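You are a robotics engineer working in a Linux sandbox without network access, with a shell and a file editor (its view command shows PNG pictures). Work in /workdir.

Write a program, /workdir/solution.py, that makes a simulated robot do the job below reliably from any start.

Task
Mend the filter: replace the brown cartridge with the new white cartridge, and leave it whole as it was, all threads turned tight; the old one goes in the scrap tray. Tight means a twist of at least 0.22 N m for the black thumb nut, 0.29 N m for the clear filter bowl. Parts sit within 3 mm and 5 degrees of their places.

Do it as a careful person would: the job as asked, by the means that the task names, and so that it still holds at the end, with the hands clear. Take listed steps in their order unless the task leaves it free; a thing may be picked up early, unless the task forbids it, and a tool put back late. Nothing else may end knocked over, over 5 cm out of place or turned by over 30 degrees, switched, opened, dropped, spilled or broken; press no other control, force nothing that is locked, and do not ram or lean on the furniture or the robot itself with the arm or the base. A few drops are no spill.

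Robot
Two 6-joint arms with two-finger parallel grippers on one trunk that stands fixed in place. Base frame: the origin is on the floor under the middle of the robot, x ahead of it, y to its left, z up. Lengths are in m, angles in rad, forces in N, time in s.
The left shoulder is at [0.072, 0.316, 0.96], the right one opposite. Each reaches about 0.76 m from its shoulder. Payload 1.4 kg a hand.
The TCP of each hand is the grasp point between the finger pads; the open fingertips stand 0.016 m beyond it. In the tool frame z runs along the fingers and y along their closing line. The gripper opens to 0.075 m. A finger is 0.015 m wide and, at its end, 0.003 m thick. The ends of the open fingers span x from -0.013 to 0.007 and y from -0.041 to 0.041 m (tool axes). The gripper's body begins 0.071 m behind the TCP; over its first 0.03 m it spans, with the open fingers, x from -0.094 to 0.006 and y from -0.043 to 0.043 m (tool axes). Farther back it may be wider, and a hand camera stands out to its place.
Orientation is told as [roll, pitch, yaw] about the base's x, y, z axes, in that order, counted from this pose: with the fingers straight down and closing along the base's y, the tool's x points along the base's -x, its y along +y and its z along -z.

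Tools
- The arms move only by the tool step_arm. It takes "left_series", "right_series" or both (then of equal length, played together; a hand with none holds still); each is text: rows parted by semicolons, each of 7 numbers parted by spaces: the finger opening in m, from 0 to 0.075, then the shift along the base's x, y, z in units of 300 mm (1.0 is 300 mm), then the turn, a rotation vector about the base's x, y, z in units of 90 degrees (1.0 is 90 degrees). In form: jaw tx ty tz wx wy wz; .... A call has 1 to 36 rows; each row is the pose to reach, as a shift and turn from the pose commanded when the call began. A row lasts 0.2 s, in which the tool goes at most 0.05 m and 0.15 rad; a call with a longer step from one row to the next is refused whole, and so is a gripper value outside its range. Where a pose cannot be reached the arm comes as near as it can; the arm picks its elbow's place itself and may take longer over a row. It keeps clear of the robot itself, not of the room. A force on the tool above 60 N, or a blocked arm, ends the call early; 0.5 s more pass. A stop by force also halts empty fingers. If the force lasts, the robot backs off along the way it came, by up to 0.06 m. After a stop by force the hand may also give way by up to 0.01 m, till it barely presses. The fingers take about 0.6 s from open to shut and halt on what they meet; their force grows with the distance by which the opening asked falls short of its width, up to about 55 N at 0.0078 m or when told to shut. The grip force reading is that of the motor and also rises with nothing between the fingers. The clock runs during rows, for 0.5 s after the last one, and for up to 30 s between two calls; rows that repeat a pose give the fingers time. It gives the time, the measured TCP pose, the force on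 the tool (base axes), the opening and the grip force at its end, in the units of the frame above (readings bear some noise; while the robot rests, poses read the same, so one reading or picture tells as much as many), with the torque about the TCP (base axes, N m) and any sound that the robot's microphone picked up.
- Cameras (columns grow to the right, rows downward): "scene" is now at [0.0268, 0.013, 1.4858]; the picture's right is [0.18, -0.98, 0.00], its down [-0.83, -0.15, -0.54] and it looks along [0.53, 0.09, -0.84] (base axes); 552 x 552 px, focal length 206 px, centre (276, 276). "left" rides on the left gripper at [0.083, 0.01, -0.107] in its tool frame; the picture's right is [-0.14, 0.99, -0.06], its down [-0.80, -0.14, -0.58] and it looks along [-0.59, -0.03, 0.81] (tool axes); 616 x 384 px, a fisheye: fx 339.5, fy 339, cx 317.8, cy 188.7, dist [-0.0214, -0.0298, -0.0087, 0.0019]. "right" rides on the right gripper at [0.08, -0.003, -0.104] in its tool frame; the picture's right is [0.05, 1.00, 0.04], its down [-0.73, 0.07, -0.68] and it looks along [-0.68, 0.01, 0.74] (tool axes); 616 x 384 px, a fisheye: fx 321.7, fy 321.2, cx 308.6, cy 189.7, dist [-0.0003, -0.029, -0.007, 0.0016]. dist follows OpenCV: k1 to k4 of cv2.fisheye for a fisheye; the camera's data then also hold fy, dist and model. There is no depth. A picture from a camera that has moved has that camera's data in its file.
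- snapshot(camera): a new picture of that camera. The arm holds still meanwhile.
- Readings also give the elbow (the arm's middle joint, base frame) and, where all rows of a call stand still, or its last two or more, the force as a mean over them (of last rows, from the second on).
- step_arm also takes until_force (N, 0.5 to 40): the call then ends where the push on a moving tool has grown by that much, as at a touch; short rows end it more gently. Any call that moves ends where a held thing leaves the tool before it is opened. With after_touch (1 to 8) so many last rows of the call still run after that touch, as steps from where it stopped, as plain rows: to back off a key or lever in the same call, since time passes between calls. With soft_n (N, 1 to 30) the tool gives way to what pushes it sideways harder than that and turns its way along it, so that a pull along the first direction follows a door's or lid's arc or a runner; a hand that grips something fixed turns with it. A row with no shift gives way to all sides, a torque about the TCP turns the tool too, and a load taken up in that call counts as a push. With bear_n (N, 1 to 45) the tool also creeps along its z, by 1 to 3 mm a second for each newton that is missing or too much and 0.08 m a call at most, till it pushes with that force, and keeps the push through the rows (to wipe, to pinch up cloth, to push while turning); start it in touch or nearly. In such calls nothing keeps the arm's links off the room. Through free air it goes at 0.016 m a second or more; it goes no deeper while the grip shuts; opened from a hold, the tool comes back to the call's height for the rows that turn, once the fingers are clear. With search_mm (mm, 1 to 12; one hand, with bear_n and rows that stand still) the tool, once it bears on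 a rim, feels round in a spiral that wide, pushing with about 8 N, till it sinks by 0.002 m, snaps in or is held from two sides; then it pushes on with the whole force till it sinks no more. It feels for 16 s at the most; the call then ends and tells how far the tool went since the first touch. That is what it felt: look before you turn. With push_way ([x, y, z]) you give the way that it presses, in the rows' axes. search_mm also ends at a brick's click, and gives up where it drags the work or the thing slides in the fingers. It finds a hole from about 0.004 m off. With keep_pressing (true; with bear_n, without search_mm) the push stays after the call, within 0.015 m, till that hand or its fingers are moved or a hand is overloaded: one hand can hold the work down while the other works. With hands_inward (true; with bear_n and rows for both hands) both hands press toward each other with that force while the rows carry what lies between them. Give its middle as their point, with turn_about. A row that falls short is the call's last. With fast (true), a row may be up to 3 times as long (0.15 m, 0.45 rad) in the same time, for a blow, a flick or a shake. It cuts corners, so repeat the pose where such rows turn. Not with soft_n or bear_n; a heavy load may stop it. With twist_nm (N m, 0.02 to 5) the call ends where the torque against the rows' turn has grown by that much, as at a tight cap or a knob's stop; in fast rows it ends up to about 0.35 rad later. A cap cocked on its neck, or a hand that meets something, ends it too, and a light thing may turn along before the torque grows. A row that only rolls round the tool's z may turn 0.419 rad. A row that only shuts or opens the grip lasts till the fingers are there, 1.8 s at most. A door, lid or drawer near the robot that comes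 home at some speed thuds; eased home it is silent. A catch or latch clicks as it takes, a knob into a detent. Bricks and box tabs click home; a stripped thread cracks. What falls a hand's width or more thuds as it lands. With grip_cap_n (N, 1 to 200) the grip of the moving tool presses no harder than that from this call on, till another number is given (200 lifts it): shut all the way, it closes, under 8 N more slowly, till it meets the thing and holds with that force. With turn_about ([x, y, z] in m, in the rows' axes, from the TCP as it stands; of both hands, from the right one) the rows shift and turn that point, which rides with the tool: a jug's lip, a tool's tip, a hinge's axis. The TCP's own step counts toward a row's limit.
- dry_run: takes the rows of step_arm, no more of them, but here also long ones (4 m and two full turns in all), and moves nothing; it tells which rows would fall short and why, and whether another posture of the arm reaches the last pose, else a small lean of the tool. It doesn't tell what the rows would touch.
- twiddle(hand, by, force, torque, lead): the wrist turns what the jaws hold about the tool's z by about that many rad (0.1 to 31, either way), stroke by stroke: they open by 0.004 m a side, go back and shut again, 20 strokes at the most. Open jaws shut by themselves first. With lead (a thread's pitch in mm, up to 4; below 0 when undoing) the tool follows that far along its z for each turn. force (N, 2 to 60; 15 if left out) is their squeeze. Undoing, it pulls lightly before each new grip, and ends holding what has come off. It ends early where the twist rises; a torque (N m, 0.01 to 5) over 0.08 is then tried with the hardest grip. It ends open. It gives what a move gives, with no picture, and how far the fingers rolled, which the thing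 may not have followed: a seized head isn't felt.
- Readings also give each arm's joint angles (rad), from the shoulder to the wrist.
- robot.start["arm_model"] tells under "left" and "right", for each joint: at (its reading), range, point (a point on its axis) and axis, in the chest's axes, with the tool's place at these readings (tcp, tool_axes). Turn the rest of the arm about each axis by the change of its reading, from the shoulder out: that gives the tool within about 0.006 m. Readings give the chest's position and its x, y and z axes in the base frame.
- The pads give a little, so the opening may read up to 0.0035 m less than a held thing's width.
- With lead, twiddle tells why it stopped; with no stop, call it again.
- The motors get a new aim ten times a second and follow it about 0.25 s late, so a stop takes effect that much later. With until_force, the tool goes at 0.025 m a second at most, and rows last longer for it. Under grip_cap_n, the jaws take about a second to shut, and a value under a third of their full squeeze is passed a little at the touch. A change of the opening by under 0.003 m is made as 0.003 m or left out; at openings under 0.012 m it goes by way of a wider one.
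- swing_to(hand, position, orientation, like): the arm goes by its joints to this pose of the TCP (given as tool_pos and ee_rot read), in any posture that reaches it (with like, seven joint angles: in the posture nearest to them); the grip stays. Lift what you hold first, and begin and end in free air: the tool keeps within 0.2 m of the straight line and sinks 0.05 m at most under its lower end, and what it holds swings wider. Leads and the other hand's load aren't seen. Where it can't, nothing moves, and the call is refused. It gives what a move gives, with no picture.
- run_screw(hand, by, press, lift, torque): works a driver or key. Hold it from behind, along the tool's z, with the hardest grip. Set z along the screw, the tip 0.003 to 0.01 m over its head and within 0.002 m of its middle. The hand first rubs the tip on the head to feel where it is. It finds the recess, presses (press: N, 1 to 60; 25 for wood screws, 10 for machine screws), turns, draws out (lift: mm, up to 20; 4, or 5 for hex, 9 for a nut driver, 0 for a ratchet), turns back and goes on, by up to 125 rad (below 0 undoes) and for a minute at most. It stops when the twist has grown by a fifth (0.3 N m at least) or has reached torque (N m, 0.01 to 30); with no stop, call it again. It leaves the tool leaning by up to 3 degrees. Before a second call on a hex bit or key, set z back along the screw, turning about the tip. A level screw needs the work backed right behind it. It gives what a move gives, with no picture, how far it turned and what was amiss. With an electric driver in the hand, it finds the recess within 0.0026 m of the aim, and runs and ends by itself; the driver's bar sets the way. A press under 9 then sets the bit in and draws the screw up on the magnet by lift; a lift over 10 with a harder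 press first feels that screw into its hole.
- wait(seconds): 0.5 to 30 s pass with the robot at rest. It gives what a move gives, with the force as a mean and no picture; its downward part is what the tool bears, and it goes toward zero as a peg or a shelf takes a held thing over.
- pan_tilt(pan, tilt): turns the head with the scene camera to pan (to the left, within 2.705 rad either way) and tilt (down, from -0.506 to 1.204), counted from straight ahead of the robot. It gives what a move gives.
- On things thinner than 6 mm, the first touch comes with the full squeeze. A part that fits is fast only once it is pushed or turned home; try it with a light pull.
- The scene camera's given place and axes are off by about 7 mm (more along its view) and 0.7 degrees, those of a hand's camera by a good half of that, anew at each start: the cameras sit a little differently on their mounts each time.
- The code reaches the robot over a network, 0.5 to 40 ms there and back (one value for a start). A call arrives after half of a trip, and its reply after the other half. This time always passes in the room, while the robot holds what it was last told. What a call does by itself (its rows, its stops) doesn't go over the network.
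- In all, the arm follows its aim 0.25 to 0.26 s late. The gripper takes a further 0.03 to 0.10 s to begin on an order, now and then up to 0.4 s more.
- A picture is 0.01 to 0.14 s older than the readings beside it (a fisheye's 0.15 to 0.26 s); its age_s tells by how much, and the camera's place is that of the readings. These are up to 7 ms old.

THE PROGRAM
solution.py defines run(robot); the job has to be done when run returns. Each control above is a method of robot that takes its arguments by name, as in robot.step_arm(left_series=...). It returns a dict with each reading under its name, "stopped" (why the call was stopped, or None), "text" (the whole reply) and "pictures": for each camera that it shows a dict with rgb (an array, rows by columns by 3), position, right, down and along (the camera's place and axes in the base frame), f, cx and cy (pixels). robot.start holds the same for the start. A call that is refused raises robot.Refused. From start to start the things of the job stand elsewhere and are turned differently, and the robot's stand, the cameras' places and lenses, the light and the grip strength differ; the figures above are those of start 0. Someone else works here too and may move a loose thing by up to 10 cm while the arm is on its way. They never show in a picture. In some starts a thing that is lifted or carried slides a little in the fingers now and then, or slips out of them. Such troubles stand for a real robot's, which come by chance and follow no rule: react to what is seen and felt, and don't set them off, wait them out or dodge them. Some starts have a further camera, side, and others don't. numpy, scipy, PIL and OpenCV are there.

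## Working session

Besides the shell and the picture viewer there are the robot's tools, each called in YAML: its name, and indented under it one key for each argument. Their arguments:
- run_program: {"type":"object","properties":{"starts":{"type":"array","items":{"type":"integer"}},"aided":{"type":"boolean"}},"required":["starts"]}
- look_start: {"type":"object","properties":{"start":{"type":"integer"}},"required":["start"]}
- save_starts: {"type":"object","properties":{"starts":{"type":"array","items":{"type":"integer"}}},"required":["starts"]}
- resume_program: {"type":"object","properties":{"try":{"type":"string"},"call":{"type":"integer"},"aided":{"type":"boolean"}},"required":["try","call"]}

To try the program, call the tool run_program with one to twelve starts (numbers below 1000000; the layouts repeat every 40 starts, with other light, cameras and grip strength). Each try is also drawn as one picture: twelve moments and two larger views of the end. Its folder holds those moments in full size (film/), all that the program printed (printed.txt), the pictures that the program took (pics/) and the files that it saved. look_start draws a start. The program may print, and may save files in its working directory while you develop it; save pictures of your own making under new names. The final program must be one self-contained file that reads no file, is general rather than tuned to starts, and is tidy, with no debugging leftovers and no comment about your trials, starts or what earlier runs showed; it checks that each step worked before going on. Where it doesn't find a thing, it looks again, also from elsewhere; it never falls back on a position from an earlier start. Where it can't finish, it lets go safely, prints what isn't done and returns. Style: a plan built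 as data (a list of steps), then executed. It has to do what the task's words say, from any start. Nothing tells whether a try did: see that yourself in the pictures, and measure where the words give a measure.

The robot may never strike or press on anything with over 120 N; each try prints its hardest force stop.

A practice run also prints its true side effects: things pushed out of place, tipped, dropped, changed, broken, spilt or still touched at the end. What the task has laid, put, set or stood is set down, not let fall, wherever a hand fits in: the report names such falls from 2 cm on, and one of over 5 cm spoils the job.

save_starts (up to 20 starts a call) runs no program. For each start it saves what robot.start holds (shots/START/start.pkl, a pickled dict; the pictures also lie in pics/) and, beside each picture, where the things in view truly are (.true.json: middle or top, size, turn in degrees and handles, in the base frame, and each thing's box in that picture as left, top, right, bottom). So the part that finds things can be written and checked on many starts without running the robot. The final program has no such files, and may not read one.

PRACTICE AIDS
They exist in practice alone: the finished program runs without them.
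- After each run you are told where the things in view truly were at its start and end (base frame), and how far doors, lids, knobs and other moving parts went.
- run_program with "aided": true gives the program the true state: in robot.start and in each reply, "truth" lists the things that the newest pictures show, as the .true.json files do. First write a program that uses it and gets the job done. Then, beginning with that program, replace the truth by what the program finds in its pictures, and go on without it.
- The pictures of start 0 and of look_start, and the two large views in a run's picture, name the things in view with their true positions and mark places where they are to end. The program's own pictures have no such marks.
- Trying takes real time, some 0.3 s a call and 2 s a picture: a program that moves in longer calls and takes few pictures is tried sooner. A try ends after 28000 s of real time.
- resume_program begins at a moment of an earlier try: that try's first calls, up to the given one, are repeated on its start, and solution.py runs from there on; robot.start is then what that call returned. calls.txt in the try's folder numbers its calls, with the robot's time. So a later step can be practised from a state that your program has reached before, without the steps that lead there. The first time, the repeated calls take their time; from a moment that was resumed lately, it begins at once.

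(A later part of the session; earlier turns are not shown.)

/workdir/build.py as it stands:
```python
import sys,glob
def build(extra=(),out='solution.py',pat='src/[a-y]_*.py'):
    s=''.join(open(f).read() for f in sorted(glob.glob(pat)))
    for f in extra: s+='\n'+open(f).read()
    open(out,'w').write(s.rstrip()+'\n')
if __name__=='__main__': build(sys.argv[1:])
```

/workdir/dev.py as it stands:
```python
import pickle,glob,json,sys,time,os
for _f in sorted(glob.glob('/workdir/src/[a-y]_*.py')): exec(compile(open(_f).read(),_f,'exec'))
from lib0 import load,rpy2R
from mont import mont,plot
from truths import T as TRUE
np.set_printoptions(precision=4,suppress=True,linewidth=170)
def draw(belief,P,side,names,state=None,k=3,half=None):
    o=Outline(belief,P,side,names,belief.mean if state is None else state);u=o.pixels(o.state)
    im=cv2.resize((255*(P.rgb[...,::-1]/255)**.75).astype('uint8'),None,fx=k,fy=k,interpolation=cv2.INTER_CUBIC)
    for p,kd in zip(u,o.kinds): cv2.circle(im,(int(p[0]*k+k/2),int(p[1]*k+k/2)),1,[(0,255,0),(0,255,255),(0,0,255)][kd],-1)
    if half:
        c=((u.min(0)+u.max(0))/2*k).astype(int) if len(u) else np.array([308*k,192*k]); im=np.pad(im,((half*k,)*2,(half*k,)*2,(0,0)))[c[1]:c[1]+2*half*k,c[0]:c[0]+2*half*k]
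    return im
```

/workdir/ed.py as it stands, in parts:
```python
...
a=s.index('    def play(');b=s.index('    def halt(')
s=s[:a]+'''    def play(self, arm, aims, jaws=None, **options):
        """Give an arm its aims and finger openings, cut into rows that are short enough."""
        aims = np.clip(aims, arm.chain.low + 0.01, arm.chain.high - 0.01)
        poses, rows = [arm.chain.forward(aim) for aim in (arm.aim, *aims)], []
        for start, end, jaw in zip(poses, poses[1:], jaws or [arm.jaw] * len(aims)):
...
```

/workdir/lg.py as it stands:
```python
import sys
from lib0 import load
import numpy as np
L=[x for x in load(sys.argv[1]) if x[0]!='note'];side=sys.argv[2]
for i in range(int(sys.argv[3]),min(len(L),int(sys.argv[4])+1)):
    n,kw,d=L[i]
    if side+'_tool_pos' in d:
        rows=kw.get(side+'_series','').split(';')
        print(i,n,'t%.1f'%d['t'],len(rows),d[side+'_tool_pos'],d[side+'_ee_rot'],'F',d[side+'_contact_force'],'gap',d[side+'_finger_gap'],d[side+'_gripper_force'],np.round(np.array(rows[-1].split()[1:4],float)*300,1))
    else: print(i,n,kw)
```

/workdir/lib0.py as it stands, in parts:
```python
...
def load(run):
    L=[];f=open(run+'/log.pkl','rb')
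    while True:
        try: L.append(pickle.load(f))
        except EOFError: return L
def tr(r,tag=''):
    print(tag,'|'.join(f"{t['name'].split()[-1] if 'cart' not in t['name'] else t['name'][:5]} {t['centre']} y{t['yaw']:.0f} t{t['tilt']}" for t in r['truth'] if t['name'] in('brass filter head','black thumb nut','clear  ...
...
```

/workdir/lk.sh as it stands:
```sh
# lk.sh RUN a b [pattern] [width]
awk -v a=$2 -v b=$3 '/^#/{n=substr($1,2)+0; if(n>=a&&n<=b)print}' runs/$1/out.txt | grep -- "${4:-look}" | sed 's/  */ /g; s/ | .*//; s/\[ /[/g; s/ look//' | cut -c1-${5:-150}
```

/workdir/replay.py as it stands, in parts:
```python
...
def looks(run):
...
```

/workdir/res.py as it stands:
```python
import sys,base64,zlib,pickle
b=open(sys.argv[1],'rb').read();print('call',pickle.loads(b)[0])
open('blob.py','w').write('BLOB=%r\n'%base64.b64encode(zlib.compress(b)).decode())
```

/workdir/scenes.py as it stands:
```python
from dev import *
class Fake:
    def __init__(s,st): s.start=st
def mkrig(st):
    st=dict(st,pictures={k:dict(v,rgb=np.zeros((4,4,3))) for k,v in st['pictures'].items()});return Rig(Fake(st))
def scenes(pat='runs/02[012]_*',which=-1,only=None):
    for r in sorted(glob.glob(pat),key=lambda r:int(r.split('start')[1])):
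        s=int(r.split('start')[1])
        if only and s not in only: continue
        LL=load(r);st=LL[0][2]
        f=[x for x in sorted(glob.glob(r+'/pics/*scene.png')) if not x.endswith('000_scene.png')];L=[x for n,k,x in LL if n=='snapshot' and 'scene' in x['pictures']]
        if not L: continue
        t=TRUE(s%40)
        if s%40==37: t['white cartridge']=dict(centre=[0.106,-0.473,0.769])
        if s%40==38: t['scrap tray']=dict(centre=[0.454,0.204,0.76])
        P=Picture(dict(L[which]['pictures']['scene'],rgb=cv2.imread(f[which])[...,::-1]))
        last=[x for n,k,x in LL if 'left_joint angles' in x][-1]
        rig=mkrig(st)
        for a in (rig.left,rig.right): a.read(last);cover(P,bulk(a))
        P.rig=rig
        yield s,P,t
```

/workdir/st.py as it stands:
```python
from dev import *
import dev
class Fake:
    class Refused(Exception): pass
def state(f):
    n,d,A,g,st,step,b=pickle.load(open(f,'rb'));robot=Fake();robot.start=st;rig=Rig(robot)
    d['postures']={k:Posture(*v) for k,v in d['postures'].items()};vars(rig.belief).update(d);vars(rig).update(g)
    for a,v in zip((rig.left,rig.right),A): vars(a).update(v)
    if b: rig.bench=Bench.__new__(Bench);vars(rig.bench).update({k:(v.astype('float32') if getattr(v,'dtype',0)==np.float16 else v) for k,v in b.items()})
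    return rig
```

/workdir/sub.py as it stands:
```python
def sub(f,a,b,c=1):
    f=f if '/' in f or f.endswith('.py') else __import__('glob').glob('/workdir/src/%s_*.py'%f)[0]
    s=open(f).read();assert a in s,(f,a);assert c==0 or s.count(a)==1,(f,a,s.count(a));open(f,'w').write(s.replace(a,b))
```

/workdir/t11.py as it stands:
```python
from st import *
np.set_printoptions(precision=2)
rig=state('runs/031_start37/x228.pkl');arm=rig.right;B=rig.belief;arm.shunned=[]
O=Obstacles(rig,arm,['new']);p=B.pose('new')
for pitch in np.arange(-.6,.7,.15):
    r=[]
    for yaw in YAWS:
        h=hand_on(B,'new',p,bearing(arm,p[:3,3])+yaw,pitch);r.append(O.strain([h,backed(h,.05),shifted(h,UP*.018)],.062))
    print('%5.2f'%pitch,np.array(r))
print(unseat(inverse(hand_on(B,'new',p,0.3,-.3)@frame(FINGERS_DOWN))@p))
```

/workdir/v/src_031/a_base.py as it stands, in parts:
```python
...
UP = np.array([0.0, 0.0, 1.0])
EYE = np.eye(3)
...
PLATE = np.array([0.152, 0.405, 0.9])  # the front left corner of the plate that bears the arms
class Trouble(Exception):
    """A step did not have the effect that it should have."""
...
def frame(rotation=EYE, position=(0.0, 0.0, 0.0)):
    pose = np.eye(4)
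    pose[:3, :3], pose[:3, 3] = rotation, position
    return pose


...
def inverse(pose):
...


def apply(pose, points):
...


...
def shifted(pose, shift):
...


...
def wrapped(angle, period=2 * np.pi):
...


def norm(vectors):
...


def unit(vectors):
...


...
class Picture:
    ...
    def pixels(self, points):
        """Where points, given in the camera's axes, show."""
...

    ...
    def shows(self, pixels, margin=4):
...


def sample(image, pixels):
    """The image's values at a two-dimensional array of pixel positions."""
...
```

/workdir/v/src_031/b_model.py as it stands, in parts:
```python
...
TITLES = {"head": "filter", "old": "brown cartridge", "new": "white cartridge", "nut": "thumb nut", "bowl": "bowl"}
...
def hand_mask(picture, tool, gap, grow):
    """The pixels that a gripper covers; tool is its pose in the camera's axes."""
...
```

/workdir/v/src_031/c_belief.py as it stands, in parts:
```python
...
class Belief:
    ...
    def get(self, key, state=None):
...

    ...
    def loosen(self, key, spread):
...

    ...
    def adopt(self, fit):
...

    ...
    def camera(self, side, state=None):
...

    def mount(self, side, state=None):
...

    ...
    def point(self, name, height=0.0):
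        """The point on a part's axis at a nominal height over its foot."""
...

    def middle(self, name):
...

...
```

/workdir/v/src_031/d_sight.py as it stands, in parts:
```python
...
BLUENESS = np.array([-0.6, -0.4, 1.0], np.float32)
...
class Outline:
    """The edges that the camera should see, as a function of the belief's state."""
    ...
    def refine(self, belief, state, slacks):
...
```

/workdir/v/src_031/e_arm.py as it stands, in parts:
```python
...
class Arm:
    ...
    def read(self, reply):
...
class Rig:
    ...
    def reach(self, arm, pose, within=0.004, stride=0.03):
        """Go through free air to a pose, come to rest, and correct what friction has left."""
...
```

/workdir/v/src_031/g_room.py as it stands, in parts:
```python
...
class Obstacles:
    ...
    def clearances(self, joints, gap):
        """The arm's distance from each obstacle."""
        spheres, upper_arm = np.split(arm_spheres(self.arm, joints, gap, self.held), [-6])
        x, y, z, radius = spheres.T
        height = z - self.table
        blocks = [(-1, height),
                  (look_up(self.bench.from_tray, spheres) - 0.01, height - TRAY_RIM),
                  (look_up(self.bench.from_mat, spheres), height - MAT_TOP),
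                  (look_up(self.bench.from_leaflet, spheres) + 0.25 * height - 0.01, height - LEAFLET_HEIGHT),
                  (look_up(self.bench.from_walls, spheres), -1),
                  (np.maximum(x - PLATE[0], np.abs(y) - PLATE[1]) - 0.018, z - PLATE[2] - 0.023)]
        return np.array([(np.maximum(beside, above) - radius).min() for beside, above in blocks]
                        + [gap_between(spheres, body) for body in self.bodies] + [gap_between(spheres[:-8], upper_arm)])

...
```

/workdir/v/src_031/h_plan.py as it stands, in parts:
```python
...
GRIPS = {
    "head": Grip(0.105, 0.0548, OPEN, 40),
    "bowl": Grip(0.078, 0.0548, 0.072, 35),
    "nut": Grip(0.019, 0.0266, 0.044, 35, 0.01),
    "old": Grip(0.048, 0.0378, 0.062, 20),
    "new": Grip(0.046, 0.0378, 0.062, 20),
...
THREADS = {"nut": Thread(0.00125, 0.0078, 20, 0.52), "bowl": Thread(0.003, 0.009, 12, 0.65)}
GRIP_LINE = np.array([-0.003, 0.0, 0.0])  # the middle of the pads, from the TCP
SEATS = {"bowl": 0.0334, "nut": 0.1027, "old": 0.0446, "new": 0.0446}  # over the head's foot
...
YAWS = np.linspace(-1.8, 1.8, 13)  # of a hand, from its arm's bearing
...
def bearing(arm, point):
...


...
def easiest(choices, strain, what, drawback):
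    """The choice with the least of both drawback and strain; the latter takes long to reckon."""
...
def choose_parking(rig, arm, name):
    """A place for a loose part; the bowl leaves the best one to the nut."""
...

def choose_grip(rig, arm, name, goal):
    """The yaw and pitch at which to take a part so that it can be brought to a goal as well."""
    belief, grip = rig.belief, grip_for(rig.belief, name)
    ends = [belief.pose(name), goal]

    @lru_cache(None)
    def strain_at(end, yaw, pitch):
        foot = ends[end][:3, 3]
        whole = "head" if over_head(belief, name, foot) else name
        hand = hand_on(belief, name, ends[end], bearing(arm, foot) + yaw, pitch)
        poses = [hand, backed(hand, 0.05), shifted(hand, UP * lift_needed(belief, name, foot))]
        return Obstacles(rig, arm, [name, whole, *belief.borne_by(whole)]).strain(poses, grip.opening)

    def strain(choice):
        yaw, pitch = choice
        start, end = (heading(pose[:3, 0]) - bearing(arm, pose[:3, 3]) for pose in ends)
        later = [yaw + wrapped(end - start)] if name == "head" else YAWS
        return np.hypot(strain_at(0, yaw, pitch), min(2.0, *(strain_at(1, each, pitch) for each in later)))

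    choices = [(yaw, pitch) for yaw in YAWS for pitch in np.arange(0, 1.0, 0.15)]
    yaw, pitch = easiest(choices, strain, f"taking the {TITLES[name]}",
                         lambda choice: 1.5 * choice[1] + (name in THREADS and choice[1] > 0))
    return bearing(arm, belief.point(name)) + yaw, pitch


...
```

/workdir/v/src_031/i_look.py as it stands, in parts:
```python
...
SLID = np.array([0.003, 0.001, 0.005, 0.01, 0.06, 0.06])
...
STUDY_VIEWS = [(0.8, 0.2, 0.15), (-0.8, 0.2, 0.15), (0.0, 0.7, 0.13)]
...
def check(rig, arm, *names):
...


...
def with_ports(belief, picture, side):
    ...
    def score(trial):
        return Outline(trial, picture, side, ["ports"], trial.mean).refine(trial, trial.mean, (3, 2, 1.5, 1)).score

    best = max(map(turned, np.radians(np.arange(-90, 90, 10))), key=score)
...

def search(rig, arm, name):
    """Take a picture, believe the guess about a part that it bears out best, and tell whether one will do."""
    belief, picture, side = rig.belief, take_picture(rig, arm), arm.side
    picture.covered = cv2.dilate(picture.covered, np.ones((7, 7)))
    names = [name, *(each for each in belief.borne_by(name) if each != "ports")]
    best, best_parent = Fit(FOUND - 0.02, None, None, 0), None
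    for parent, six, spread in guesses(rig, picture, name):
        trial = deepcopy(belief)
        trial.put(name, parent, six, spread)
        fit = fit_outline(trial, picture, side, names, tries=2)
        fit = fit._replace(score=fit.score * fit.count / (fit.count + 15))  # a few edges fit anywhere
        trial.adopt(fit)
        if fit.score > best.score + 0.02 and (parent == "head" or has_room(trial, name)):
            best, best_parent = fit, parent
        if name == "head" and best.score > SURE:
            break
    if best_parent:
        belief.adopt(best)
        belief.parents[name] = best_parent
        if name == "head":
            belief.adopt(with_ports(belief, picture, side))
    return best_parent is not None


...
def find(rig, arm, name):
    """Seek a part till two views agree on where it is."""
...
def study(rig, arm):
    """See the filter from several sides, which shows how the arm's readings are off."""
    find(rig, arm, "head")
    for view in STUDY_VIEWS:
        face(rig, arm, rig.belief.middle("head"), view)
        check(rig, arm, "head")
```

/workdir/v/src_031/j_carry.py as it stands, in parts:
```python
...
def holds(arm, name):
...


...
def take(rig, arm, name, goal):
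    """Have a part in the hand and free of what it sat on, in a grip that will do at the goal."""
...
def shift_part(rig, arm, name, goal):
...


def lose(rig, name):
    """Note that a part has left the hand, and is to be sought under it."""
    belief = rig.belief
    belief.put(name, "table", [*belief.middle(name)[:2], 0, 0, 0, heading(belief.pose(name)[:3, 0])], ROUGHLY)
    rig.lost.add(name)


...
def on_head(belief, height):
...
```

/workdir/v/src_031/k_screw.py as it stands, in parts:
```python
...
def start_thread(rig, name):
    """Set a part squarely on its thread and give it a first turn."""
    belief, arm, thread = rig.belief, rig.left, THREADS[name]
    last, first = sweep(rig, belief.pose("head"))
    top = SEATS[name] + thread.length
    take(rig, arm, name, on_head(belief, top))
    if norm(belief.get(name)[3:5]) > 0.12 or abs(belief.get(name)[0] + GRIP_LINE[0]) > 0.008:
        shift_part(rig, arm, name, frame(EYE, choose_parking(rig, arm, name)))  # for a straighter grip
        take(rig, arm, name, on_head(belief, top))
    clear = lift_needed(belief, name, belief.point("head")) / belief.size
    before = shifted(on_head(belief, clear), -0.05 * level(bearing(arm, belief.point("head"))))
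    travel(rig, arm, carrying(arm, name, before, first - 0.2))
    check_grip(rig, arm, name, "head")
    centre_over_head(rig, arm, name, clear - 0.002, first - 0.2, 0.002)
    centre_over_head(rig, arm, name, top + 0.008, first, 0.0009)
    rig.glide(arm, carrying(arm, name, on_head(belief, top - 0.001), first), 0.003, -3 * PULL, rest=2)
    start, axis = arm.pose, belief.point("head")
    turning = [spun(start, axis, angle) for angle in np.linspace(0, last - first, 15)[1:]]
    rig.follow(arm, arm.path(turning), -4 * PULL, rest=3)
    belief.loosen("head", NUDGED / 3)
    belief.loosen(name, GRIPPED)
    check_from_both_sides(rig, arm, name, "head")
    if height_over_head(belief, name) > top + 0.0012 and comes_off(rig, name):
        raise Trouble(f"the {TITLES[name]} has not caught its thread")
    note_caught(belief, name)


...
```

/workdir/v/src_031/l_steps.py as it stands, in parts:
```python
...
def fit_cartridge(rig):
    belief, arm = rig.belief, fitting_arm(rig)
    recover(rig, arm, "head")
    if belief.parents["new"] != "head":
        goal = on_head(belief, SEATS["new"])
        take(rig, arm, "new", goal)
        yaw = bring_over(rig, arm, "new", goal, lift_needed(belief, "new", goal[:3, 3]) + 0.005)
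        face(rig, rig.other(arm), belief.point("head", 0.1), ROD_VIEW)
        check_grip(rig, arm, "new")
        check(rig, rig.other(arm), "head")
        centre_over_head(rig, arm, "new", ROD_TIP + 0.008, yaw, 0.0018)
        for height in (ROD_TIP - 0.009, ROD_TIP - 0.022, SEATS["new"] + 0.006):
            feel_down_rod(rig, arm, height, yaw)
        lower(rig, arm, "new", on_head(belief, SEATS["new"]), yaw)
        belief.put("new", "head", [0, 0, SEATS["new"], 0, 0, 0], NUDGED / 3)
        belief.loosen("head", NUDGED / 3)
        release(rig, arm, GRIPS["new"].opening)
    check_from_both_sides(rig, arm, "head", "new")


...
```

```bash
cd /workdir && cat > tr.py <<'EOF'
# tr.py RUN name : when a thing moved
import sys
from lib0 import load
last=None
for i,(n,kw,d) in enumerate([x for x in load(sys.argv[1]) if x[0]!='note']):
    if len(sys.argv)>3 and not int(sys.argv[3])<=i<=int(sys.argv[4]): continue
    for t in d.get('truth') or []:
        if sys.argv[2] in t['name']:
            v=(t['centre'],t.get('tilt'))
            if last is None or max(abs(a-b) for a,b in zip(v[0],last[0]))>.003 or abs(v[1]-last[1])>3: print(i,n,v,'last seen',seen if last else '');last=v
            seen=i
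EOF
python tr.py runs/031_start7 bowl 95 330; ./lk.sh 031_start7 95 300 "STEP\|choose" 120; cat src/d_sight.py
```

```text
95 step_arm ([0.417, 0.101, 0.845], 2) last seen 
96 step_arm ([0.42, 0.1, 0.917], 1) last seen 95
98 step_arm ([0.444, 0.213, 0.808], 0) last seen 97
100 step_arm ([0.443, 0.212, 0.8], 0) last seen 99
101 step_arm ([0.444, 0.212, 0.791], 0) last seen 100
313 step_arm ([0.465, 0.195, 0.769], 90) last seen 312
#95 t196 choose_parking nut -> [0.524 0.172 0.7407]
#95 t196 choose_parking bowl -> [0.452 0.22 0.7407]
#97 t198 choose_yaw bowl -> -0.2014
#105 t212 STEP 5 unscrew the thumb nut and set it aside real 396 cpu 20 size 1.004 table 0.7406
#147 t378 choose_parking nut -> [0.524 0.136 0.7408]
#148 t378 choose_yaw nut -> 0.8602
#156 t389 STEP 6 let go of the head real 768 cpu 25 size 1.003 table 0.7409
#163 t402 STEP 7 put the brown cartridge in the scrap tray real 781 cpu 26 size 1.003 table 0.7413
#165 t407 choose_grip old -> [-0.4891 0.3 ]
#173 t420 choose_yaw old -> -1.0456
#184 t436 STEP 8 put the white cartridge on the rod real 826 cpu 28 size 1.005 table 0.7407
#189 t453 choose_grip new -> [-0.3231 0.45 ]
#201 t472 choose_yaw new -> 0.5307
#226 t514 STEP 9 hold the head again real 931 cpu 40 size 1.004 table 0.7401
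#236 t530 STEP 10 screw the thumb nut on tight real 950 cpu 41 size 1.003 table 0.7399
#236 t530 choose_grip nut -> [0.8602 0. ]
# --------------------------------------------------------------------------
# Fitting the shapes' edges to a hand camera's picture
# --------------------------------------------------------------------------

BLUENESS = np.array([-0.6, -0.4, 1.0], np.float32)
DARKNESS = np.array([-0.35, -0.45, -0.2], np.float32)
ANY, BLUER, DARKER = range(3)  # what changes across an edge, along its normal

Fit = namedtuple("Fit", "score mean cov count")


def edge_response(kind, across, along):
    """How much the tone's gradients across and along an edge look like its kind, 0 to 1."""
    if kind == ANY:
        strength = norm(across) - norm(along)
    else:
        channel = BLUENESS if kind == BLUER else DARKNESS
        strength = (2.5 if kind == BLUER else 1.5) * (across @ channel - np.abs(along @ channel))
    strength = np.maximum(strength, 0) ** 2
    return strength / (strength + 0.05 ** 2)


class Outline:
    """The edges that the camera should see, as a function of the belief's state."""

    def __init__(self, belief, picture, side, names, state):
        self.picture, self.state = picture, state
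        gap = belief.postures[side].gap

        def placed(at, which=names):
            if not which:
                return inverse(belief.mount(side, at))[None]
            back, size = inverse(belief.camera(side, at)), frame(EYE * belief.get("size", at))
            return np.array([back @ belief.pose(name, at) @ size for name in which])

        keys = belief.lineage(side).union(*map(belief.lineage, names)) if names else [(side, "mount")]
        poses, slopes = belief.slope(placed, keys, state)
        parts = dict(zip(SHAPES, placed(state, SHAPES)))
        edges = part_edges(names, parts, picture.focal[0]) if names else finger_edges(gap)
        points = np.c_[edges.points, np.ones(len(edges.points))]
        seen = np.einsum("nij,nj->ni", poses[edges.owner, :3], points)
        tangents = np.einsum("nij,nj->ni", poses[edges.owner, :3, :3], edges.tangents)
        pixels = picture.pixels(seen)
        run = picture.pixels(seen + 1e-3 * tangents) - pixels
        normals = unit(run)[:, ::-1] * [1, -1]
        keep = picture.shows(pixels) & (seen[:, 2] > 0.02)
        ahead, behind = pixels + 1.5 * normals, pixels - 1.5 * normals
        if names:
            hidden = picture.covered > 0
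            keep &= sample(hidden.astype(np.float32), pixels[None])[0] < 0.5
            ahead, behind = (cast(parts, picture.rays(at))[1] for at in (ahead, behind))
            blue = (ahead == BLUE) * 1 - (behind == BLUE)
            dark = np.isin(ahead, (BLACK, BROWN)) * 1 - np.isin(behind, (BLACK, BROWN))
            worth = np.where(ahead == behind, 0.4, 1.0)
        else:
            hidden = hand_mask(picture, poses[0], gap, 0)
            inside = cv2.GaussianBlur(hidden.astype(np.float32), (0, 0), 2)
            dark = np.sign(sample(inside, ahead[None]) - sample(inside, behind[None]))[0]
            blue, worth, hidden = 0 * dark, np.abs(dark), hidden & False
        normals *= np.where(np.where(blue != 0, blue, dark) < 0, -1, 1)[:, None]
        worth = worth * np.minimum(1, norm(run) * norm(seen) / (1e-3 * picture.focal[0]))
        self.hidden, self.owner = hidden, edges.owner[keep]
        self.kinds = np.where(blue != 0, BLUER, np.where(dark != 0, DARKER, ANY))[keep]
        self.seen, self.normals, self.worth = seen[keep], normals[keep], worth[keep]
        self.motion = np.einsum("nijs,nj->nis", slopes[self.owner, :3], points[keep])
        lens = np.stack([picture.pixels(self.seen + 1e-5 * axis) - pixels[keep] for axis in EYE], -1) / 1e-5
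        self.flow = lens @ self.motion

    def pixels(self, state):
        return self.picture.pixels(self.seen + self.motion @ (state - self.state))

    def shifts(self, reach, count):
        """The best few shifts of the whole outline over the picture."""
        pixels = self.pixels(self.state).round().astype(int)
        low, high = np.maximum(pixels.min(0) - reach, 0), pixels.max(0) + reach + 1
        window = np.s_[low[1]:high[1], low[0]:high[0]]
        down, right = np.gradient(cv2.GaussianBlur(self.picture.tone[window], (0, 0), 0.8), axis=(0, 1))
        octants = np.round(heading(self.normals.T) * 8 / np.pi).astype(int) % np.where(self.kinds == ANY, 8, 16)
        total = np.zeros((2 * reach + 1, 2 * reach + 1), np.float32)
        for kind, octant in set(zip(self.kinds, octants)):
            cos, sin = np.float32([np.cos(octant * np.pi / 8), np.sin(octant * np.pi / 8)])
            response = edge_response(kind, cos * right + sin * down, cos * down - sin * right)
            response[self.hidden[window]] = 0.15
            response = np.pad(cv2.dilate(response, np.ones((3, 3))), reach, constant_values=0.15)
            for i in np.flatnonzero((self.kinds == kind) & (octants == octant)):
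                x, y = pixels[i] - low
                total += response[y:y + 2 * reach + 1, x:x + 2 * reach + 1] * self.worth[i] * (1 + (kind != ANY))
        total = cv2.GaussianBlur(total, (0, 0), 1.0)
        peaks = np.argwhere(total == cv2.dilate(total, np.ones((9, 9))))
        return peaks[np.argsort(-total[tuple(peaks.T)])[:count], ::-1] - reach

    def match(self, state, slack):
        """How far each edge lies from the picture's, in pixels, and how well that one suits it."""
        steps = np.arange(-2.5 * slack - 2, 2.5 * slack + 2.1, 0.5)
        lines = self.pixels(state)[:, None] + steps[:, None] * self.normals[:, None]
        aside = (self.normals[:, ::-1] * [1, -1])[:, None]
        before, middle, after = (sample(self.picture.tone, lines + k * aside) for k in (-1, 0, 1))
        tone = (before + middle + after) / 3
        across, along = 2 * np.gradient(tone, axis=1), (after - before) / 2
        suits = np.zeros(across.shape[:2])
        for kind in (ANY, BLUER, DARKER):
            suits[self.kinds == kind] = edge_response(kind, across[self.kinds == kind], along[self.kinds == kind])
        contrast = cv2.GaussianBlur(norm(across * np.exp(tone)), (5, 1), 1.0)
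        rise, fall = contrast[:, 1:-1] - contrast[:, :-2], contrast[:, 1:-1] - contrast[:, 2:]
        appeal = suits[:, 1:-1] * contrast[:, 1:-1] ** 0.3 * ((rise >= 0) & (fall > 0))
        rows, best = np.arange(len(appeal)), (appeal * np.exp(-0.5 * (steps[1:-1] / (1.5 * slack)) ** 2)).argmax(1)
        rise, fall = rise[rows, best], fall[rows, best]
        errors = steps[best + 1] + 0.25 * np.clip((rise - fall) / (rise + fall + 1e-9), -1, 1)
        return errors, suits[rows, best + 1] * (appeal[rows, best] > 0)

    def refine(self, belief, state, slacks):
        slopes = np.einsum("ni,nis->ns", self.normals, self.flow)
        for slack in slacks:
            errors, suits = self.match(state, slack)
            trust = self.worth * suits / (1 + (errors / slack) ** 2) ** 2
            state, cov = belief.posterior(state, slopes, errors, trust / max(slack, 1.5) ** 2)
        score = (self.worth * suits * np.exp(-0.5 * errors ** 2)).sum() / self.worth.sum()
        return Fit(score, state, cov, self.worth.sum())


def fit_outline(belief, picture, side, names, tries=3):
    """The belief that explains the picture best; without names, the fingers are fitted."""
    outline = Outline(belief, picture, side, names, belief.mean)
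    best = Fit(0.0, belief.mean, belief.cov, outline.worth.sum())
    if best.count < 10:
        return best
    flow = outline.flow.mean(0)
    doubt = np.sqrt(np.linalg.eigvalsh(flow @ belief.cov @ flow.T).max())
    for shift in outline.shifts(int(np.clip(4 * doubt, 5, 220)), tries):
        state = belief.posterior(belief.mean, flow, shift, np.ones(2))[0]
        for slacks in ((3, 3, 2, 2, 1.5), (1.5, 1, 1, 0.8, 0.8)):
            near = Outline(belief, picture, side, names, state)
            if near.worth.sum() < max(10, 0.4 * outline.worth.sum()):
                break
            fit = near.refine(belief, state, slacks)
            state = fit.mean
        else:
            best = max(best, fit, key=lambda each: each.score)
    return best
```

```bash
cd /workdir && python lg.py runs/031_start7 left 308 314 | cut -c1-170; python - <<'EOF'
from lib0 import load
import numpy as np
L=[x for x in load('runs/031_start7') if x[0]!='note']
for i in (310,311,312,313,314):
    print(i,L[i][0],[(t['centre'],t['tilt']) for t in L[i][2].get('truth') or [] if 'bowl' in t['name']])
R=np.array([r.split() for r in L[313][1]['left_series'].split(';')],float)
print(np.round(np.c_[R[:,1:4]*.3+L[310][2]['left_tool_pos'],R[:,4:]*1.57],3));print([l for l in L[313][2]['text'].split('\n') if 'left_' not in l and 'right_' not in l])
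EOF
```

```text
308 step_arm t764.0 1 [0.4168, 0.1001, 0.8661] [0.021, 0.004, 1.0] F [-3.4, 2.1, 0.4] gap 0.0255 54.1 [ 0.2 -0.1  0.7]
309 step_arm t764.9 1 [0.4161, 0.0999, 0.866] [0.022, 0.003, 1.0] F [-4.7, 2.4, -1.5] gap 0.0444 0.1 [0. 0. 0.]
310 step_arm t766.9 7 [0.4213, 0.0996, 0.9208] [0.007, 0.002, 1.004] F [-0.8, -0.1, -3.4] gap 0.0444 0.1 [ 4.8  1.9 65.3]
311 snapshot {'camera': 'left'}
312 snapshot {'camera': 'right'}
313 step_arm t772.3 17 [0.4459, 0.2156, 0.8721] [0.0, 0.01, -0.227] F [-4.5, 0.6, 0.9] gap 0.0716 0.1 [ 22.5 113.9 -70.9]
314 snapshot {'camera': 'left'}
310 step_arm [([0.445, 0.212, 0.791], 0)]
311 snapshot [([0.445, 0.212, 0.791], 0)]
312 snapshot [([0.445, 0.212, 0.791], 0)]
313 step_arm [([0.465, 0.195, 0.769], 90)]
314 snapshot [([0.465, 0.195, 0.769], 90)]
[[ 0.439  0.134  0.91   0.008  0.022  0.093]
 [ 0.451  0.171  0.91   0.006  0.018  0.125]
 [ 0.448  0.17   0.897  0.012  0.033 -0.007]
 [ 0.445  0.173  0.893  0.012  0.033 -0.125]
 [ 0.443  0.176  0.888  0.013  0.034 -0.243]
 [ 0.441  0.179  0.884  0.013  0.034 -0.361]
 [ 0.44   0.183  0.88   0.014  0.034 -0.479]
 [ 0.439  0.187  0.876  0.014  0.034 -0.597]
 [ 0.439  0.192  0.871  0.014  0.034 -0.715]
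 [ 0.439  0.195  0.867  0.005  0.032 -0.833]
 [ 0.446  0.2    0.867  0.019  0.012 -0.951]
 [ 0.441  0.206  0.858  0.013  0.032 -1.069]
 [ 0.443  0.211  0.854  0.012  0.031 -1.187]
 [ 0.444  0.214  0.85   0.009  0.036 -1.247]
 [ 0.444  0.214  0.85   0.009  0.036 -1.247]
 [ 0.444  0.214  0.85   0.009  0.036 -1.247]
 [ 0.444  0.214  0.85   0.009  0.036 -1.247]]
['t: 772.3', "left joints allow a turn about the tool's z of: [2.094, -2.094]", 'chest position: [0.0001, -0.0, 0.9601]', 'chest axes: [[1.0, 0.0, 0.0], [0.0, 1.0, 0.0], [0.0, 0.0, 1.0]]', 'head pan, tilt: [0.002, 1.051]']
```

```bash
cd /workdir && cat mont.py | head -20; python - <<'EOF'
import cv2,numpy as np
ims=[cv2.resize(cv2.imread('/workdir/runs/031_start7/fit%04d.jpg'%n),(770,480)) for n in (104,314,320,322)]
cv2.imwrite('/workdir/v/a.png',np.vstack([np.hstack(ims[:2]),np.hstack(ims[2:])]))
EOF
```

```text
import sys,cv2,numpy as np
def mont(files,out,cols=3,scale=1.0,crop=None,labels=None):
    ims=[]
    for i,f in enumerate(files):
        im=cv2.imread(f) if isinstance(f,str) else f
        if crop: im=im[crop[1]:crop[3],crop[0]:crop[2]]
        if scale!=1: im=cv2.resize(im,None,fx=scale,fy=scale,interpolation=cv2.INTER_CUBIC if scale>1 else cv2.INTER_AREA)
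        im=im.copy()
        lab=labels[i] if labels else (f.split('/')[-1] if isinstance(f,str) else str(i))
        cv2.putText(im,str(lab),(3,14),0,0.45,(0,255,255),1)
        ims.append(im)
    h=max(i.shape[0] for i in ims); w=max(i.shape[1] for i in ims)
    rows=(len(ims)+cols-1)//cols
    M=np.zeros((rows*h,cols*w,3),np.uint8)
    for k,im in enumerate(ims):
        M[(k//cols)*h:(k//cols)*h+im.shape[0],(k%cols)*w:(k%cols)*w+im.shape[1]]=im
    cv2.imwrite(out,M)
if __name__=='__main__':
    mont(sys.argv[4:],sys.argv[1],int(sys.argv[2]),float(sys.argv[3]))
def plot(x,y,c=None,w=300,h=200,line=False):[ WARN:0@0.008] global loadsave.cpp:275 findDecoder imread_('/workdir/runs/031_start7/fit0104.jpg'): can't open/read file: check file path/integrity
Traceback (most recent call last):
  File "<stdin>", line 2, in <module>
cv2.error: OpenCV(4.12.0) /io/opencv/modules/imgproc/src/resize.cpp:4208: error: (-215:Assertion failed) !ssize.empty() in function 'resize'
```

```bash
cd /workdir && python mont.py v/a.png 2 0.6 runs/031_start7/fit0{314,320,322,351}.jpg
```

```text
(no output)
```

View /workdir/v/a.png

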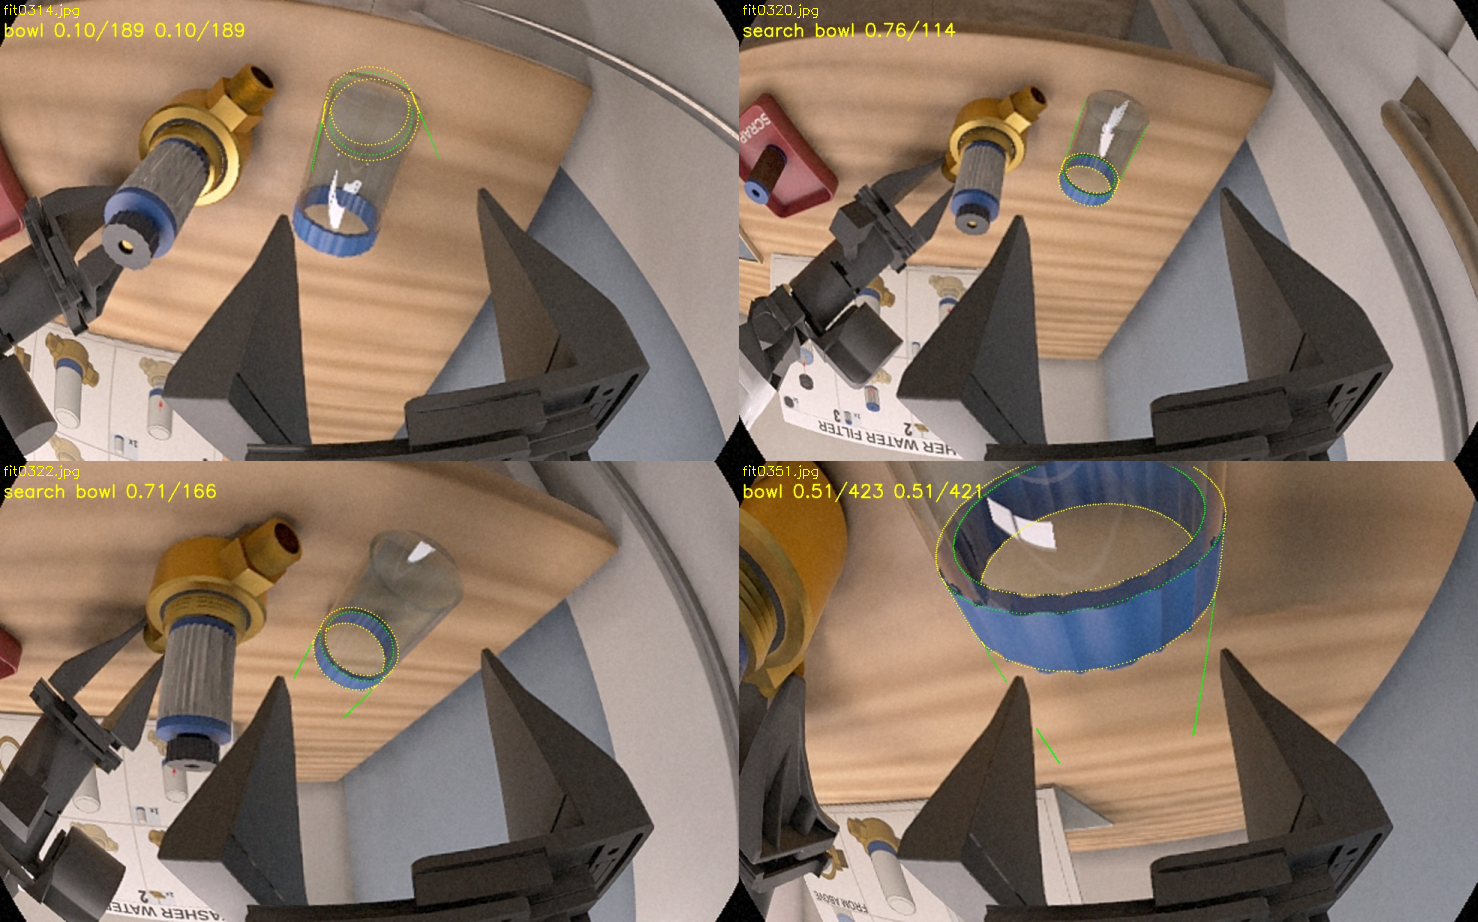

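```bash
cd /workdir && ./lk.sh 031_start11 56 90 "." 170 | cut -c1-170; grep -A14 "TROUBLE error" runs/031_start11/out.txt | grep "File" | tail -4; python tr.py runs/031_start11 "head" 50 100; cat replay.py | head -30
```

```text
#59 t104 r head 0.57/579 [-0.4 -1.6 0.7] old[0.1 -0.0] nut[103.6] bowl[33.5] || head [0.429, 0.205, 0.792] y157 t0
#59 t104 STEP 4 unscrew the bowl and set it aside real 137 cpu 18 size 0.971 table 0.7391
#61 t110 l head 0.52/501 0.53/499 [-34.1 -3.5 -0.7] old[0.0 -0.0] nut[103.6] bowl[33.5] || head [0.429, 0.205, 0.792] y157 t0
#61 t110 TROUBLE Trouble('the filter has moved') seen_grip<straddle<unscrew<take_off || head [0.429, 0.205, 0.792] y157 t0
#65 t116 take_stock -> None
#67 t118 TROUBLE error("OpenCV(4.12.0) /io/opencv/modules/imgproc/src/smooth.dispatch.cpp:618: error: (-215:Assertion failed) !_src.empty() in function 'GaussianBlur'\n")
#71 t123 take_stock -> None
#73 t126 search l head True 10 first 0.55/331 top 0.56/354 0.56/330 0.55/333 0.55/332 table [0.435 0.194 0. 0. 0. 2.7 ] || head [0.429, 0.205, 0.792] y157 t0
#75 t132 l head 0.58/478 [0.1 -0.8 -0.1] old[0.0 -0.0] nut[103.6] bowl[33.5] || head [0.429, 0.205, 0.792] y157 t0
#77 t134 l head 0.54/575 0.55/570 [0.0 -0.3 -0.5] old[0.0 -0.1] nut[103.6] bowl[33.5] || head [0.429, 0.205, 0.792] y157 t0
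#78 t141 stroke bowl 0.02>1.53 jaw 200.0 gap 53.2 rise 1.6 lag6 14 Tz -0.10 gf 57.6 off [0.6 -0.2] R [-0.1 0.1 -0.1 -0.6 0.2 1.0] [23.8]
#79 t141 l head 0.56/601 [-0.3 -0.9 -1.0] old[0.1 -0.1] nut[103.6] bowl[34.0] || head [0.428, 0.206, 0.793] y157 t0
#80 t147 stroke bowl 0.02>1.53 jaw 12.0 gap 53.2 rise 1.5 lag6 19 Tz -0.12 gf 15.2 off [-0.0 -1.2] R [-0.1 -0.5 -0.2 0.2 1.0 -3.1] [23.8]
#81 t153 stroke bowl 0.02>1.53 jaw 12.0 gap 53.2 rise 2.1 lag6 21 Tz -0.13 gf 10.6 off [0.3 -1.4] R [0.1 -0.1 0.1 0.1 -0.8 -1.1] [23.8]
#82 t159 stroke bowl 0.02>1.53 jaw 12.0 gap 53.5 rise 1.1 lag6 18 Tz -0.12 gf 15.4 off [0.8 -0.6] R [0.1 -0.3 0.2 -1.7 -0.9 -0.7] [23.8]
#83 t165 stroke bowl 0.02>1.53 jaw 12.0 gap 53.7 rise 1.6 lag6 21 Tz -0.10 gf 13.3 off [0.8 -1.0] R [-0.0 -0.5 -0.2 -2.3 0.3 -0.3] [23.8]
#84 t165 l head 0.55/591 0.55/590 [2.0 -0.7 0.2] old[0.1 -0.1] nut[103.6] bowl[36.1] || head [0.429, 0.204, 0.792] y156 t0
#85 t172 stroke bowl 0.02>1.53 jaw 12.0 gap 53.7 rise 1.5 lag6 21 Tz -0.07 gf 14.8 off [-0.2 -0.0] R [0.1 -0.4 -0.0 -1.3 -0.6 -1.2] [23.8]
#86 t178 stroke bowl 0.02>1.53 jaw 12.0 gap 53.5 rise 1.6 lag6 20 Tz -0.09 gf 16.6 off [0.1 -0.0] R [-0.1 -0.3 -0.2 2.0 0.8 -3.6] [23.8]
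#87 t183 stroke bowl 0.02>1.53 jaw 12.0 gap 53.2 rise 1.5 lag6 16 Tz -0.09 gf 10.1 off [0.2 -0.4] R [0.0 0.1 0.2 0.4 -0.1 -0.1] [23.8]
#88 t189 stroke bowl 0.02>1.53 jaw 12.0 gap 53.2 rise 1.4 lag6 21 Tz -0.12 gf 12.2 off [0.6 -0.6] R [0.1 -0.1 -0.0 -0.5 -0.2 0.0] [23.8]
#89 t189 l head 0.54/613 0.54/614 [1.6 -0.6 0.1] old[0.1 -0.1] nut[103.6] bowl[39.4] || head [0.43, 0.202, 0.792] y156 t0
#90 t196 stroke bowl 0.02>1.53 jaw 12.0 gap 53.7 rise 1.6 lag6 21 Tz -0.10 gf 15.6 off [-0.1 0.2] R [0.1 -0.2 0.1 -0.6 -0.4 -0.5] [23.8]
  File "solution.py", line 2175, in take_off
  File "solution.py", line 1861, in recover
  File "solution.py", line 1660, in find
  File "solution.py", line 2397, in <lambda>
50 step_arm ([0.428, 0.204, 0.792], 0) last seen 
# replays the logged looks of steps 0-1 through a fresh belief
from scenes import *
import dev
def pics(run):
    return {int(os.path.basename(f).split('_')[0]):f for f in glob.glob(run+'/pics/*.png')}
def undump(B,d):
    d=deepcopy(d);d['postures']={k:Posture(*v) for k,v in d['postures'].items()};vars(B).update(d);return B
def looks(run):
    L=load(run);rig=mkrig(L[0][2]);F=sorted(f for f in glob.glob(run+'/pics/*.png') if not os.path.basename(f).startswith('000'));k=-1;truth={}
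    for n,kw,d in L[1:]:
        for t in d.get('truth') or []: truth[t['name']]=t
        if 'left_joint angles' in d: rig.left.read(d);rig.right.read(d)
        if n=='snapshot': k+=1;last=d['pictures'][kw['camera']]
        if n=='note' and kw['kind'] in('look','search'):
            def get(kw=kw,last=last,k=k):
                undump(rig.belief,kw['belief']);P=Picture(dict(last,rgb=cv2.imread(F[k])[...,::-1]));arm=getattr(rig,kw['side'])
                P.raw=P.pose;P.pose=rig.belief.camera(arm.side);cover(P,bulk(rig.other(arm)));return rig,P
            yield kw,get,dict(truth)
if __name__=='__main__':
  for run in sys.argv[1:]:
    for kw,get,T in looks(run):
        if kw['name']!='head' or kw['n']>50 or kw['n']<10: continue
        rig,P=get();B=rig.belief;t=np.array(T['brass filter head']['centre']);e0=B.point('head',.0569)-t
        for side,chain in B.chains.items():
            for roll in(-1.2,0,1.2):
                j=chain.solve(frame(pointing(roll),chain.base*[1,1,0]+[.38,0,.84]))
                B.measure(lambda s:B.tool(side,s,j,np.zeros(6))[:3,3],B.lineage(side),chain.forward(j)[:3,3],.012)
        print(run,kw['n'],kw['side'],e0*1e3,(B.point('head',.0569)-t)*1e3,B.size)
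```

```bash
cd /workdir && cat > e_.py <<'EOF'
from sub import sub
sub('h','for pitch in np.arange(0, 1.0, 0.15)]','for pitch in 0.15 * np.arange(-3, 7)]')
sub('h','lambda choice: 1.5 * choice[1] + (name in THREADS and choice[1] > 0))','lambda choice: awkwardness(name, choice[1]))')
sub('h','''def choose_grip(''','''def fit_for_work(name, pitch):
    """Whether a part can be fitted on the head by a hand that is pitched so against it."""
    return -0.12 < pitch < (0.12 if name in THREADS else 1.1)


def choose_grip(''')
sub('h','''    yaw, pitch = easiest(choices, strain, f"taking the {TITLES[name]}",
                         lambda choice: awkwardness(name, choice[1]))''','''    drawbacks = [1.5 * max(pitch, 0) + 0.9 * (not fit_for_work(name, pitch)) for _, pitch in choices]
    yaw, pitch = easiest(choices, strain, f"taking the {TITLES[name]}", drawbacks)''')
sub('h','''        later = [yaw + wrapped(end - start)] if name == "head" else YAWS
''','''        later = [yaw + wrapped(end - start)] if name == "head" else YAWS
''')
sub('j','''def lose(rig, name):''','''def take_for_fitting(rig, arm, name, goal):
    """Take a part that is to go on the head; if it sits ill in the hand, set it down and take it anew."""
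    take(rig, arm, name, goal)
    ahead, _, _, _, pitch, _ = rig.belief.get(name)
    if not fit_for_work(name, pitch) or name in THREADS and abs(ahead + GRIP_LINE[0]) > 0.008:
        shift_part(rig, arm, name, frame(EYE, choose_parking(rig, arm, name)))
        take(rig, arm, name, goal)


def lose(rig, name):''')
sub('k','''    take(rig, arm, name, on_head(belief, top))
    if norm(belief.get(name)[3:5]) > 0.12 or abs(belief.get(name)[0] + GRIP_LINE[0]) > 0.008:
        shift_part(rig, arm, name, frame(EYE, choose_parking(rig, arm, name)))  # for a straighter grip
        take(rig, arm, name, on_head(belief, top))
''','''    take_for_fitting(rig, arm, name, on_head(belief, top))
''')
sub('l','''        take(rig, arm, "new", goal)''','''        take_for_fitting(rig, arm, "new", goal)''')
sub('g','np.abs(y) - PLATE[1]) - 0.018','np.abs(y) - PLATE[1]) - 0.024')
sub('i','''    find(rig, arm, "head")
    for view in STUDY_VIEWS''','''    if "head" in rig.lost:
        find(rig, arm, "head")
    for view in STUDY_VIEWS''')
sub('i','''        return Outline(trial, picture, side, ["ports"], trial.mean).refine(trial, trial.mean, (3, 2, 1.5, 1)).score
''','''        outline = Outline(trial, picture, side, ["ports"], trial.mean)
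        return outline.refine(trial, trial.mean, (3, 2, 1.5, 1)).score if outline.worth.sum() > 10 else 0.0
''')
sub('i','''def search(rig''','''def glassiness(belief, picture):
    """How much greyer the table looks through the bowl than beside it, which tells the bowl's two ends apart."""
    pose, back = belief.pose("bowl"), inverse(picture.pose)
    axis = apply(back @ pose, np.outer(np.linspace(0.03, 0.085, 12), UP))
    aside = unit(np.cross(axis[-1] - axis[0], axis))
    inner, outer = (picture.pixels(axis + np.stack([aside, -aside]) * radius) for radius in (0.021, 0.035))
    clear = picture.shows(outer) & (sample(picture.covered, inner) + sample(picture.covered, outer) == 0)
    return np.mean(clear * np.clip((sample(picture.tone, inner) - sample(picture.tone, outer)) @ BLUENESS, -0.15, 0.15))


def search(rig''')
sub('i','''        fit = fit._replace(score=fit.score * fit.count / (fit.count + 15))  # a few edges fit anywhere
        trial.adopt(fit)
''','''        trial.adopt(fit)
        score = fit.score * fit.count / (fit.count + 15)  # a few edges fit anywhere
        fit = fit._replace(score=score + (glassiness(trial, picture, side) - 0.04 if name == "bowl" else 0.0))
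''')
sub('i','def glassiness(belief, picture):','def glassiness(belief, picture, side):')
sub('i','''    pose, back = belief.pose("bowl"), inverse(picture.pose)
    axis = apply(back @ pose, np''','''    axis = apply(inverse(belief.camera(side)) @ belief.pose("bowl"), np''')
EOF
python e_.py && cat > t12.py <<'EOF'
# replays bowl searches
from replay import *
from st import state
import dev
for run in sys.argv[1:]:
    if 'search l bowl' not in open(run+'/out.txt').read(): continue
    b=state(run+'/s4.pkl').bench
    for kw,get,T in looks(run):
        if kw['kind']!='search' or kw['name']!='bowl': continue
        rig,P=get();rig.bench=b;arm=getattr(rig,kw['side']);B=rig.belief
        P.covered|=hand_mask(P,inverse(B.mount(arm.side)),arm.gap,3)
        dev.take_picture=lambda *a:P
        ok=dev.search(rig,arm,'bowl');t=T['clear filter bowl']
        print(run[5:],kw['n'],ok,'err',np.round((B.middle('bowl')-t['centre'])*1e3),t['tilt'],'glass %.3f'%dev.glassiness(B,P,arm.side),flush=True)
EOF
python t12.py runs/031_start7 runs/030* runs/028*; cat >> t11.py <<'EOF'
print(choose_grip(rig,arm,'new',on_head(B,SEATS['new'])),bearing(arm,p[:3,3]))
EOF
python t11.py | tail -1;  ./lk.sh 031_start11 184 200 "." 200
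```

```text
031_start7 320 True err [11.  6. -3.] 90 glass 0.131
031_start7 322 True err [13.  5. -2.] 90 glass 0.139
031_start7 324 True err [16.  6. -3.] 90 glass 0.150
031_start7 326 True err [13.  6. -2.] 90 glass 0.127
031_start7 328 True err [16.  6. -4.] 90 glass 0.125
031_start7 330 True err [14.  5. -2.] 90 glass 0.132
031_start7 336 True err [14.  6. -2.] 90 glass 0.130
031_start7 338 True err [13.  6. -1.] 90 glass 0.138
031_start7 344 True err [15.  5. -2.] 90 glass 0.122
031_start7 346 True err [15.  5. -3.] 90 glass 0.100
031_start7 359 True err [13.  6. -2.] 90 glass 0.123
031_start7 361 True err [13.  6. -2.] 90 glass 0.150
031_start7 363 True err [18.  9. -3.] 90 glass 0.148
031_start7 365 True err [15.  5. -3.] 90 glass 0.150
031_start7 367 True err [16.  5. -3.] 90 glass 0.125
031_start7 369 True err [14.  6. -2.] 90 glass 0.150
031_start7 375 True err [14.  5. -3.] 90 glass 0.124
031_start7 377 True err [15.  5. -3.] 90 glass 0.100
031_start7 393 True err [14.  5. -3.] 90 glass 0.120
031_start7 395 True err [18.  7. -5.] 90 glass 0.106
031_start7 407 True err [13.  6. -2.] 90 glass 0.122
031_start7 409 True err [13.  6. -2.] 90 glass 0.150
028_start37 133 True err [ 2.  4. -3.] 0 glass 0.070
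028_start37 135 True err [ 2.  2. -2.] 0 glass 0.100
028_start7 134 False err [-59. 104. 759.] 90 glass -0.012
028_start7 136 False err [-59. 104. 759.] 90 glass 0.002
028_start7 138 False err [-59. 104. 759.] 90 glass 0.008
028_start7 145 False err [-59. 104. 759.] 90 glass -0.013
028_start7 147 False err [-59. 104. 759.] 90 glass -0.001
028_start7 149 False err [-59. 104. 759.] 90 glass -0.003
028_start7 156 False err [-59. 104. 759.] 90 glass -0.009
028_start7 158 False err [-59. 104. 759.] 90 glass 0.001
028_start7 160 False err [-59. 104. 759.] 90 glass 0.005
028_start7 167 False err [-59. 104. 759.] 90 glass -0.013
028_start7 169 False err [-59. 104. 759.] 90 glass 0.002
028_start7 171 False err [-59. 104. 759.] 90 glass 0.008
(np.float64(-0.6761829527617871), np.float64(-0.44999999999999996)) -1.276182952761787
#184 t450 r new 0.79/256 [2.0 0.6 2.3] || new [0.392, -0.268, 0.774] y-1 t0
#188 t456 r new 0.35/200 0.75/202 [-0.1 -0.4 18.9] hand [3.0 -0.2 -64.1 -2.0 0.1] head [-59.9 -469.5 6.1 -0.8 4.0] || new [0.393, -0.268, 0.774] y-4 t0
#188 t456 choose_yaw new -> 0.6622
#190 t460 r new 0.12/201 0.30/196 0.26/200 0.27/201 0.23/205 FAIL [0.0 0.0 0.0] hand [3.0 -0.2 -64.1 -2.0 0.1] head [-143.3 -301.4 16.8 -10.5 -2.3] || new [0.313, -0.103, 0.784] y23 t27
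#190 t460 TROUBLE Trouble('the white cartridge is not where it should be') check<check_grip<set_down<shift_part<fitting_arm<fit_cartridge || head [0.429, 0.199, 0.792] y158 t0
#193 t464 r new 0.28/197 0.29/197 0.24/201 0.23/198 0.23/198 FAIL [0.0 0.0 0.0] hand [3.0 -0.2 -64.1 -2.0 0.1] head [-142.9 -302.3 35.6 -11.0 -4.8] || new [0.313, -0.104, 0.803] y23 t27
#193 t464 take_stock -> None
#193 t464 choose_parking new -> [0.296 -0.116 0.7371]
#194 t467 choose_yaw new -> 1.8611
#196 t474 lower new -> 0.0018
#199 t477 lay_down -> None
```

```bash
cd /workdir && cat > e_.py <<'EOF'
from sub import sub
sub('j','''    """See how a part sits in the fingers by now."""
    if not holds(arm, name):
        raise Trouble(f"the {TITLES[name]} has slipped out")
    rig.belief.loosen(name, SLID / 10)
    check(rig, arm, name, *others)
''','''    """See how a part sits in the fingers by now, and make up for how far it has sunk."""
    belief, before = rig.belief, rig.belief.point(name)
    if not holds(arm, name):
        raise Trouble(f"the {TITLES[name]} has slipped out")
    belief.loosen(name, SLID / 10)
    check(rig, arm, name, *others)
    sunk = (before - belief.point(name))[2]
    if sunk > 0.006:
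        rig.reach(arm, shifted(arm.pose, UP * sunk), stride=0.012)
''')
sub('j','''    ahead, _, _, _, pitch, _ = rig.belief.get(name)
    if not fit_for_work(name, pitch) or name in THREADS and abs(ahead + GRIP_LINE[0]) > 0.008:
''','''    slid = norm(rig.belief.point(name, GRIPS[name].height) - apply(arm.pose, GRIP_LINE))
    if slid > 0.2 * GRIPS[name].width or not fit_for_work(name, rig.belief.get(name)[4]):
''')
EOF
python e_.py && python res.py runs/031_start7/s11.pkl && python build.py devlib.py trace.py blob.py
```

```text
call 312
```

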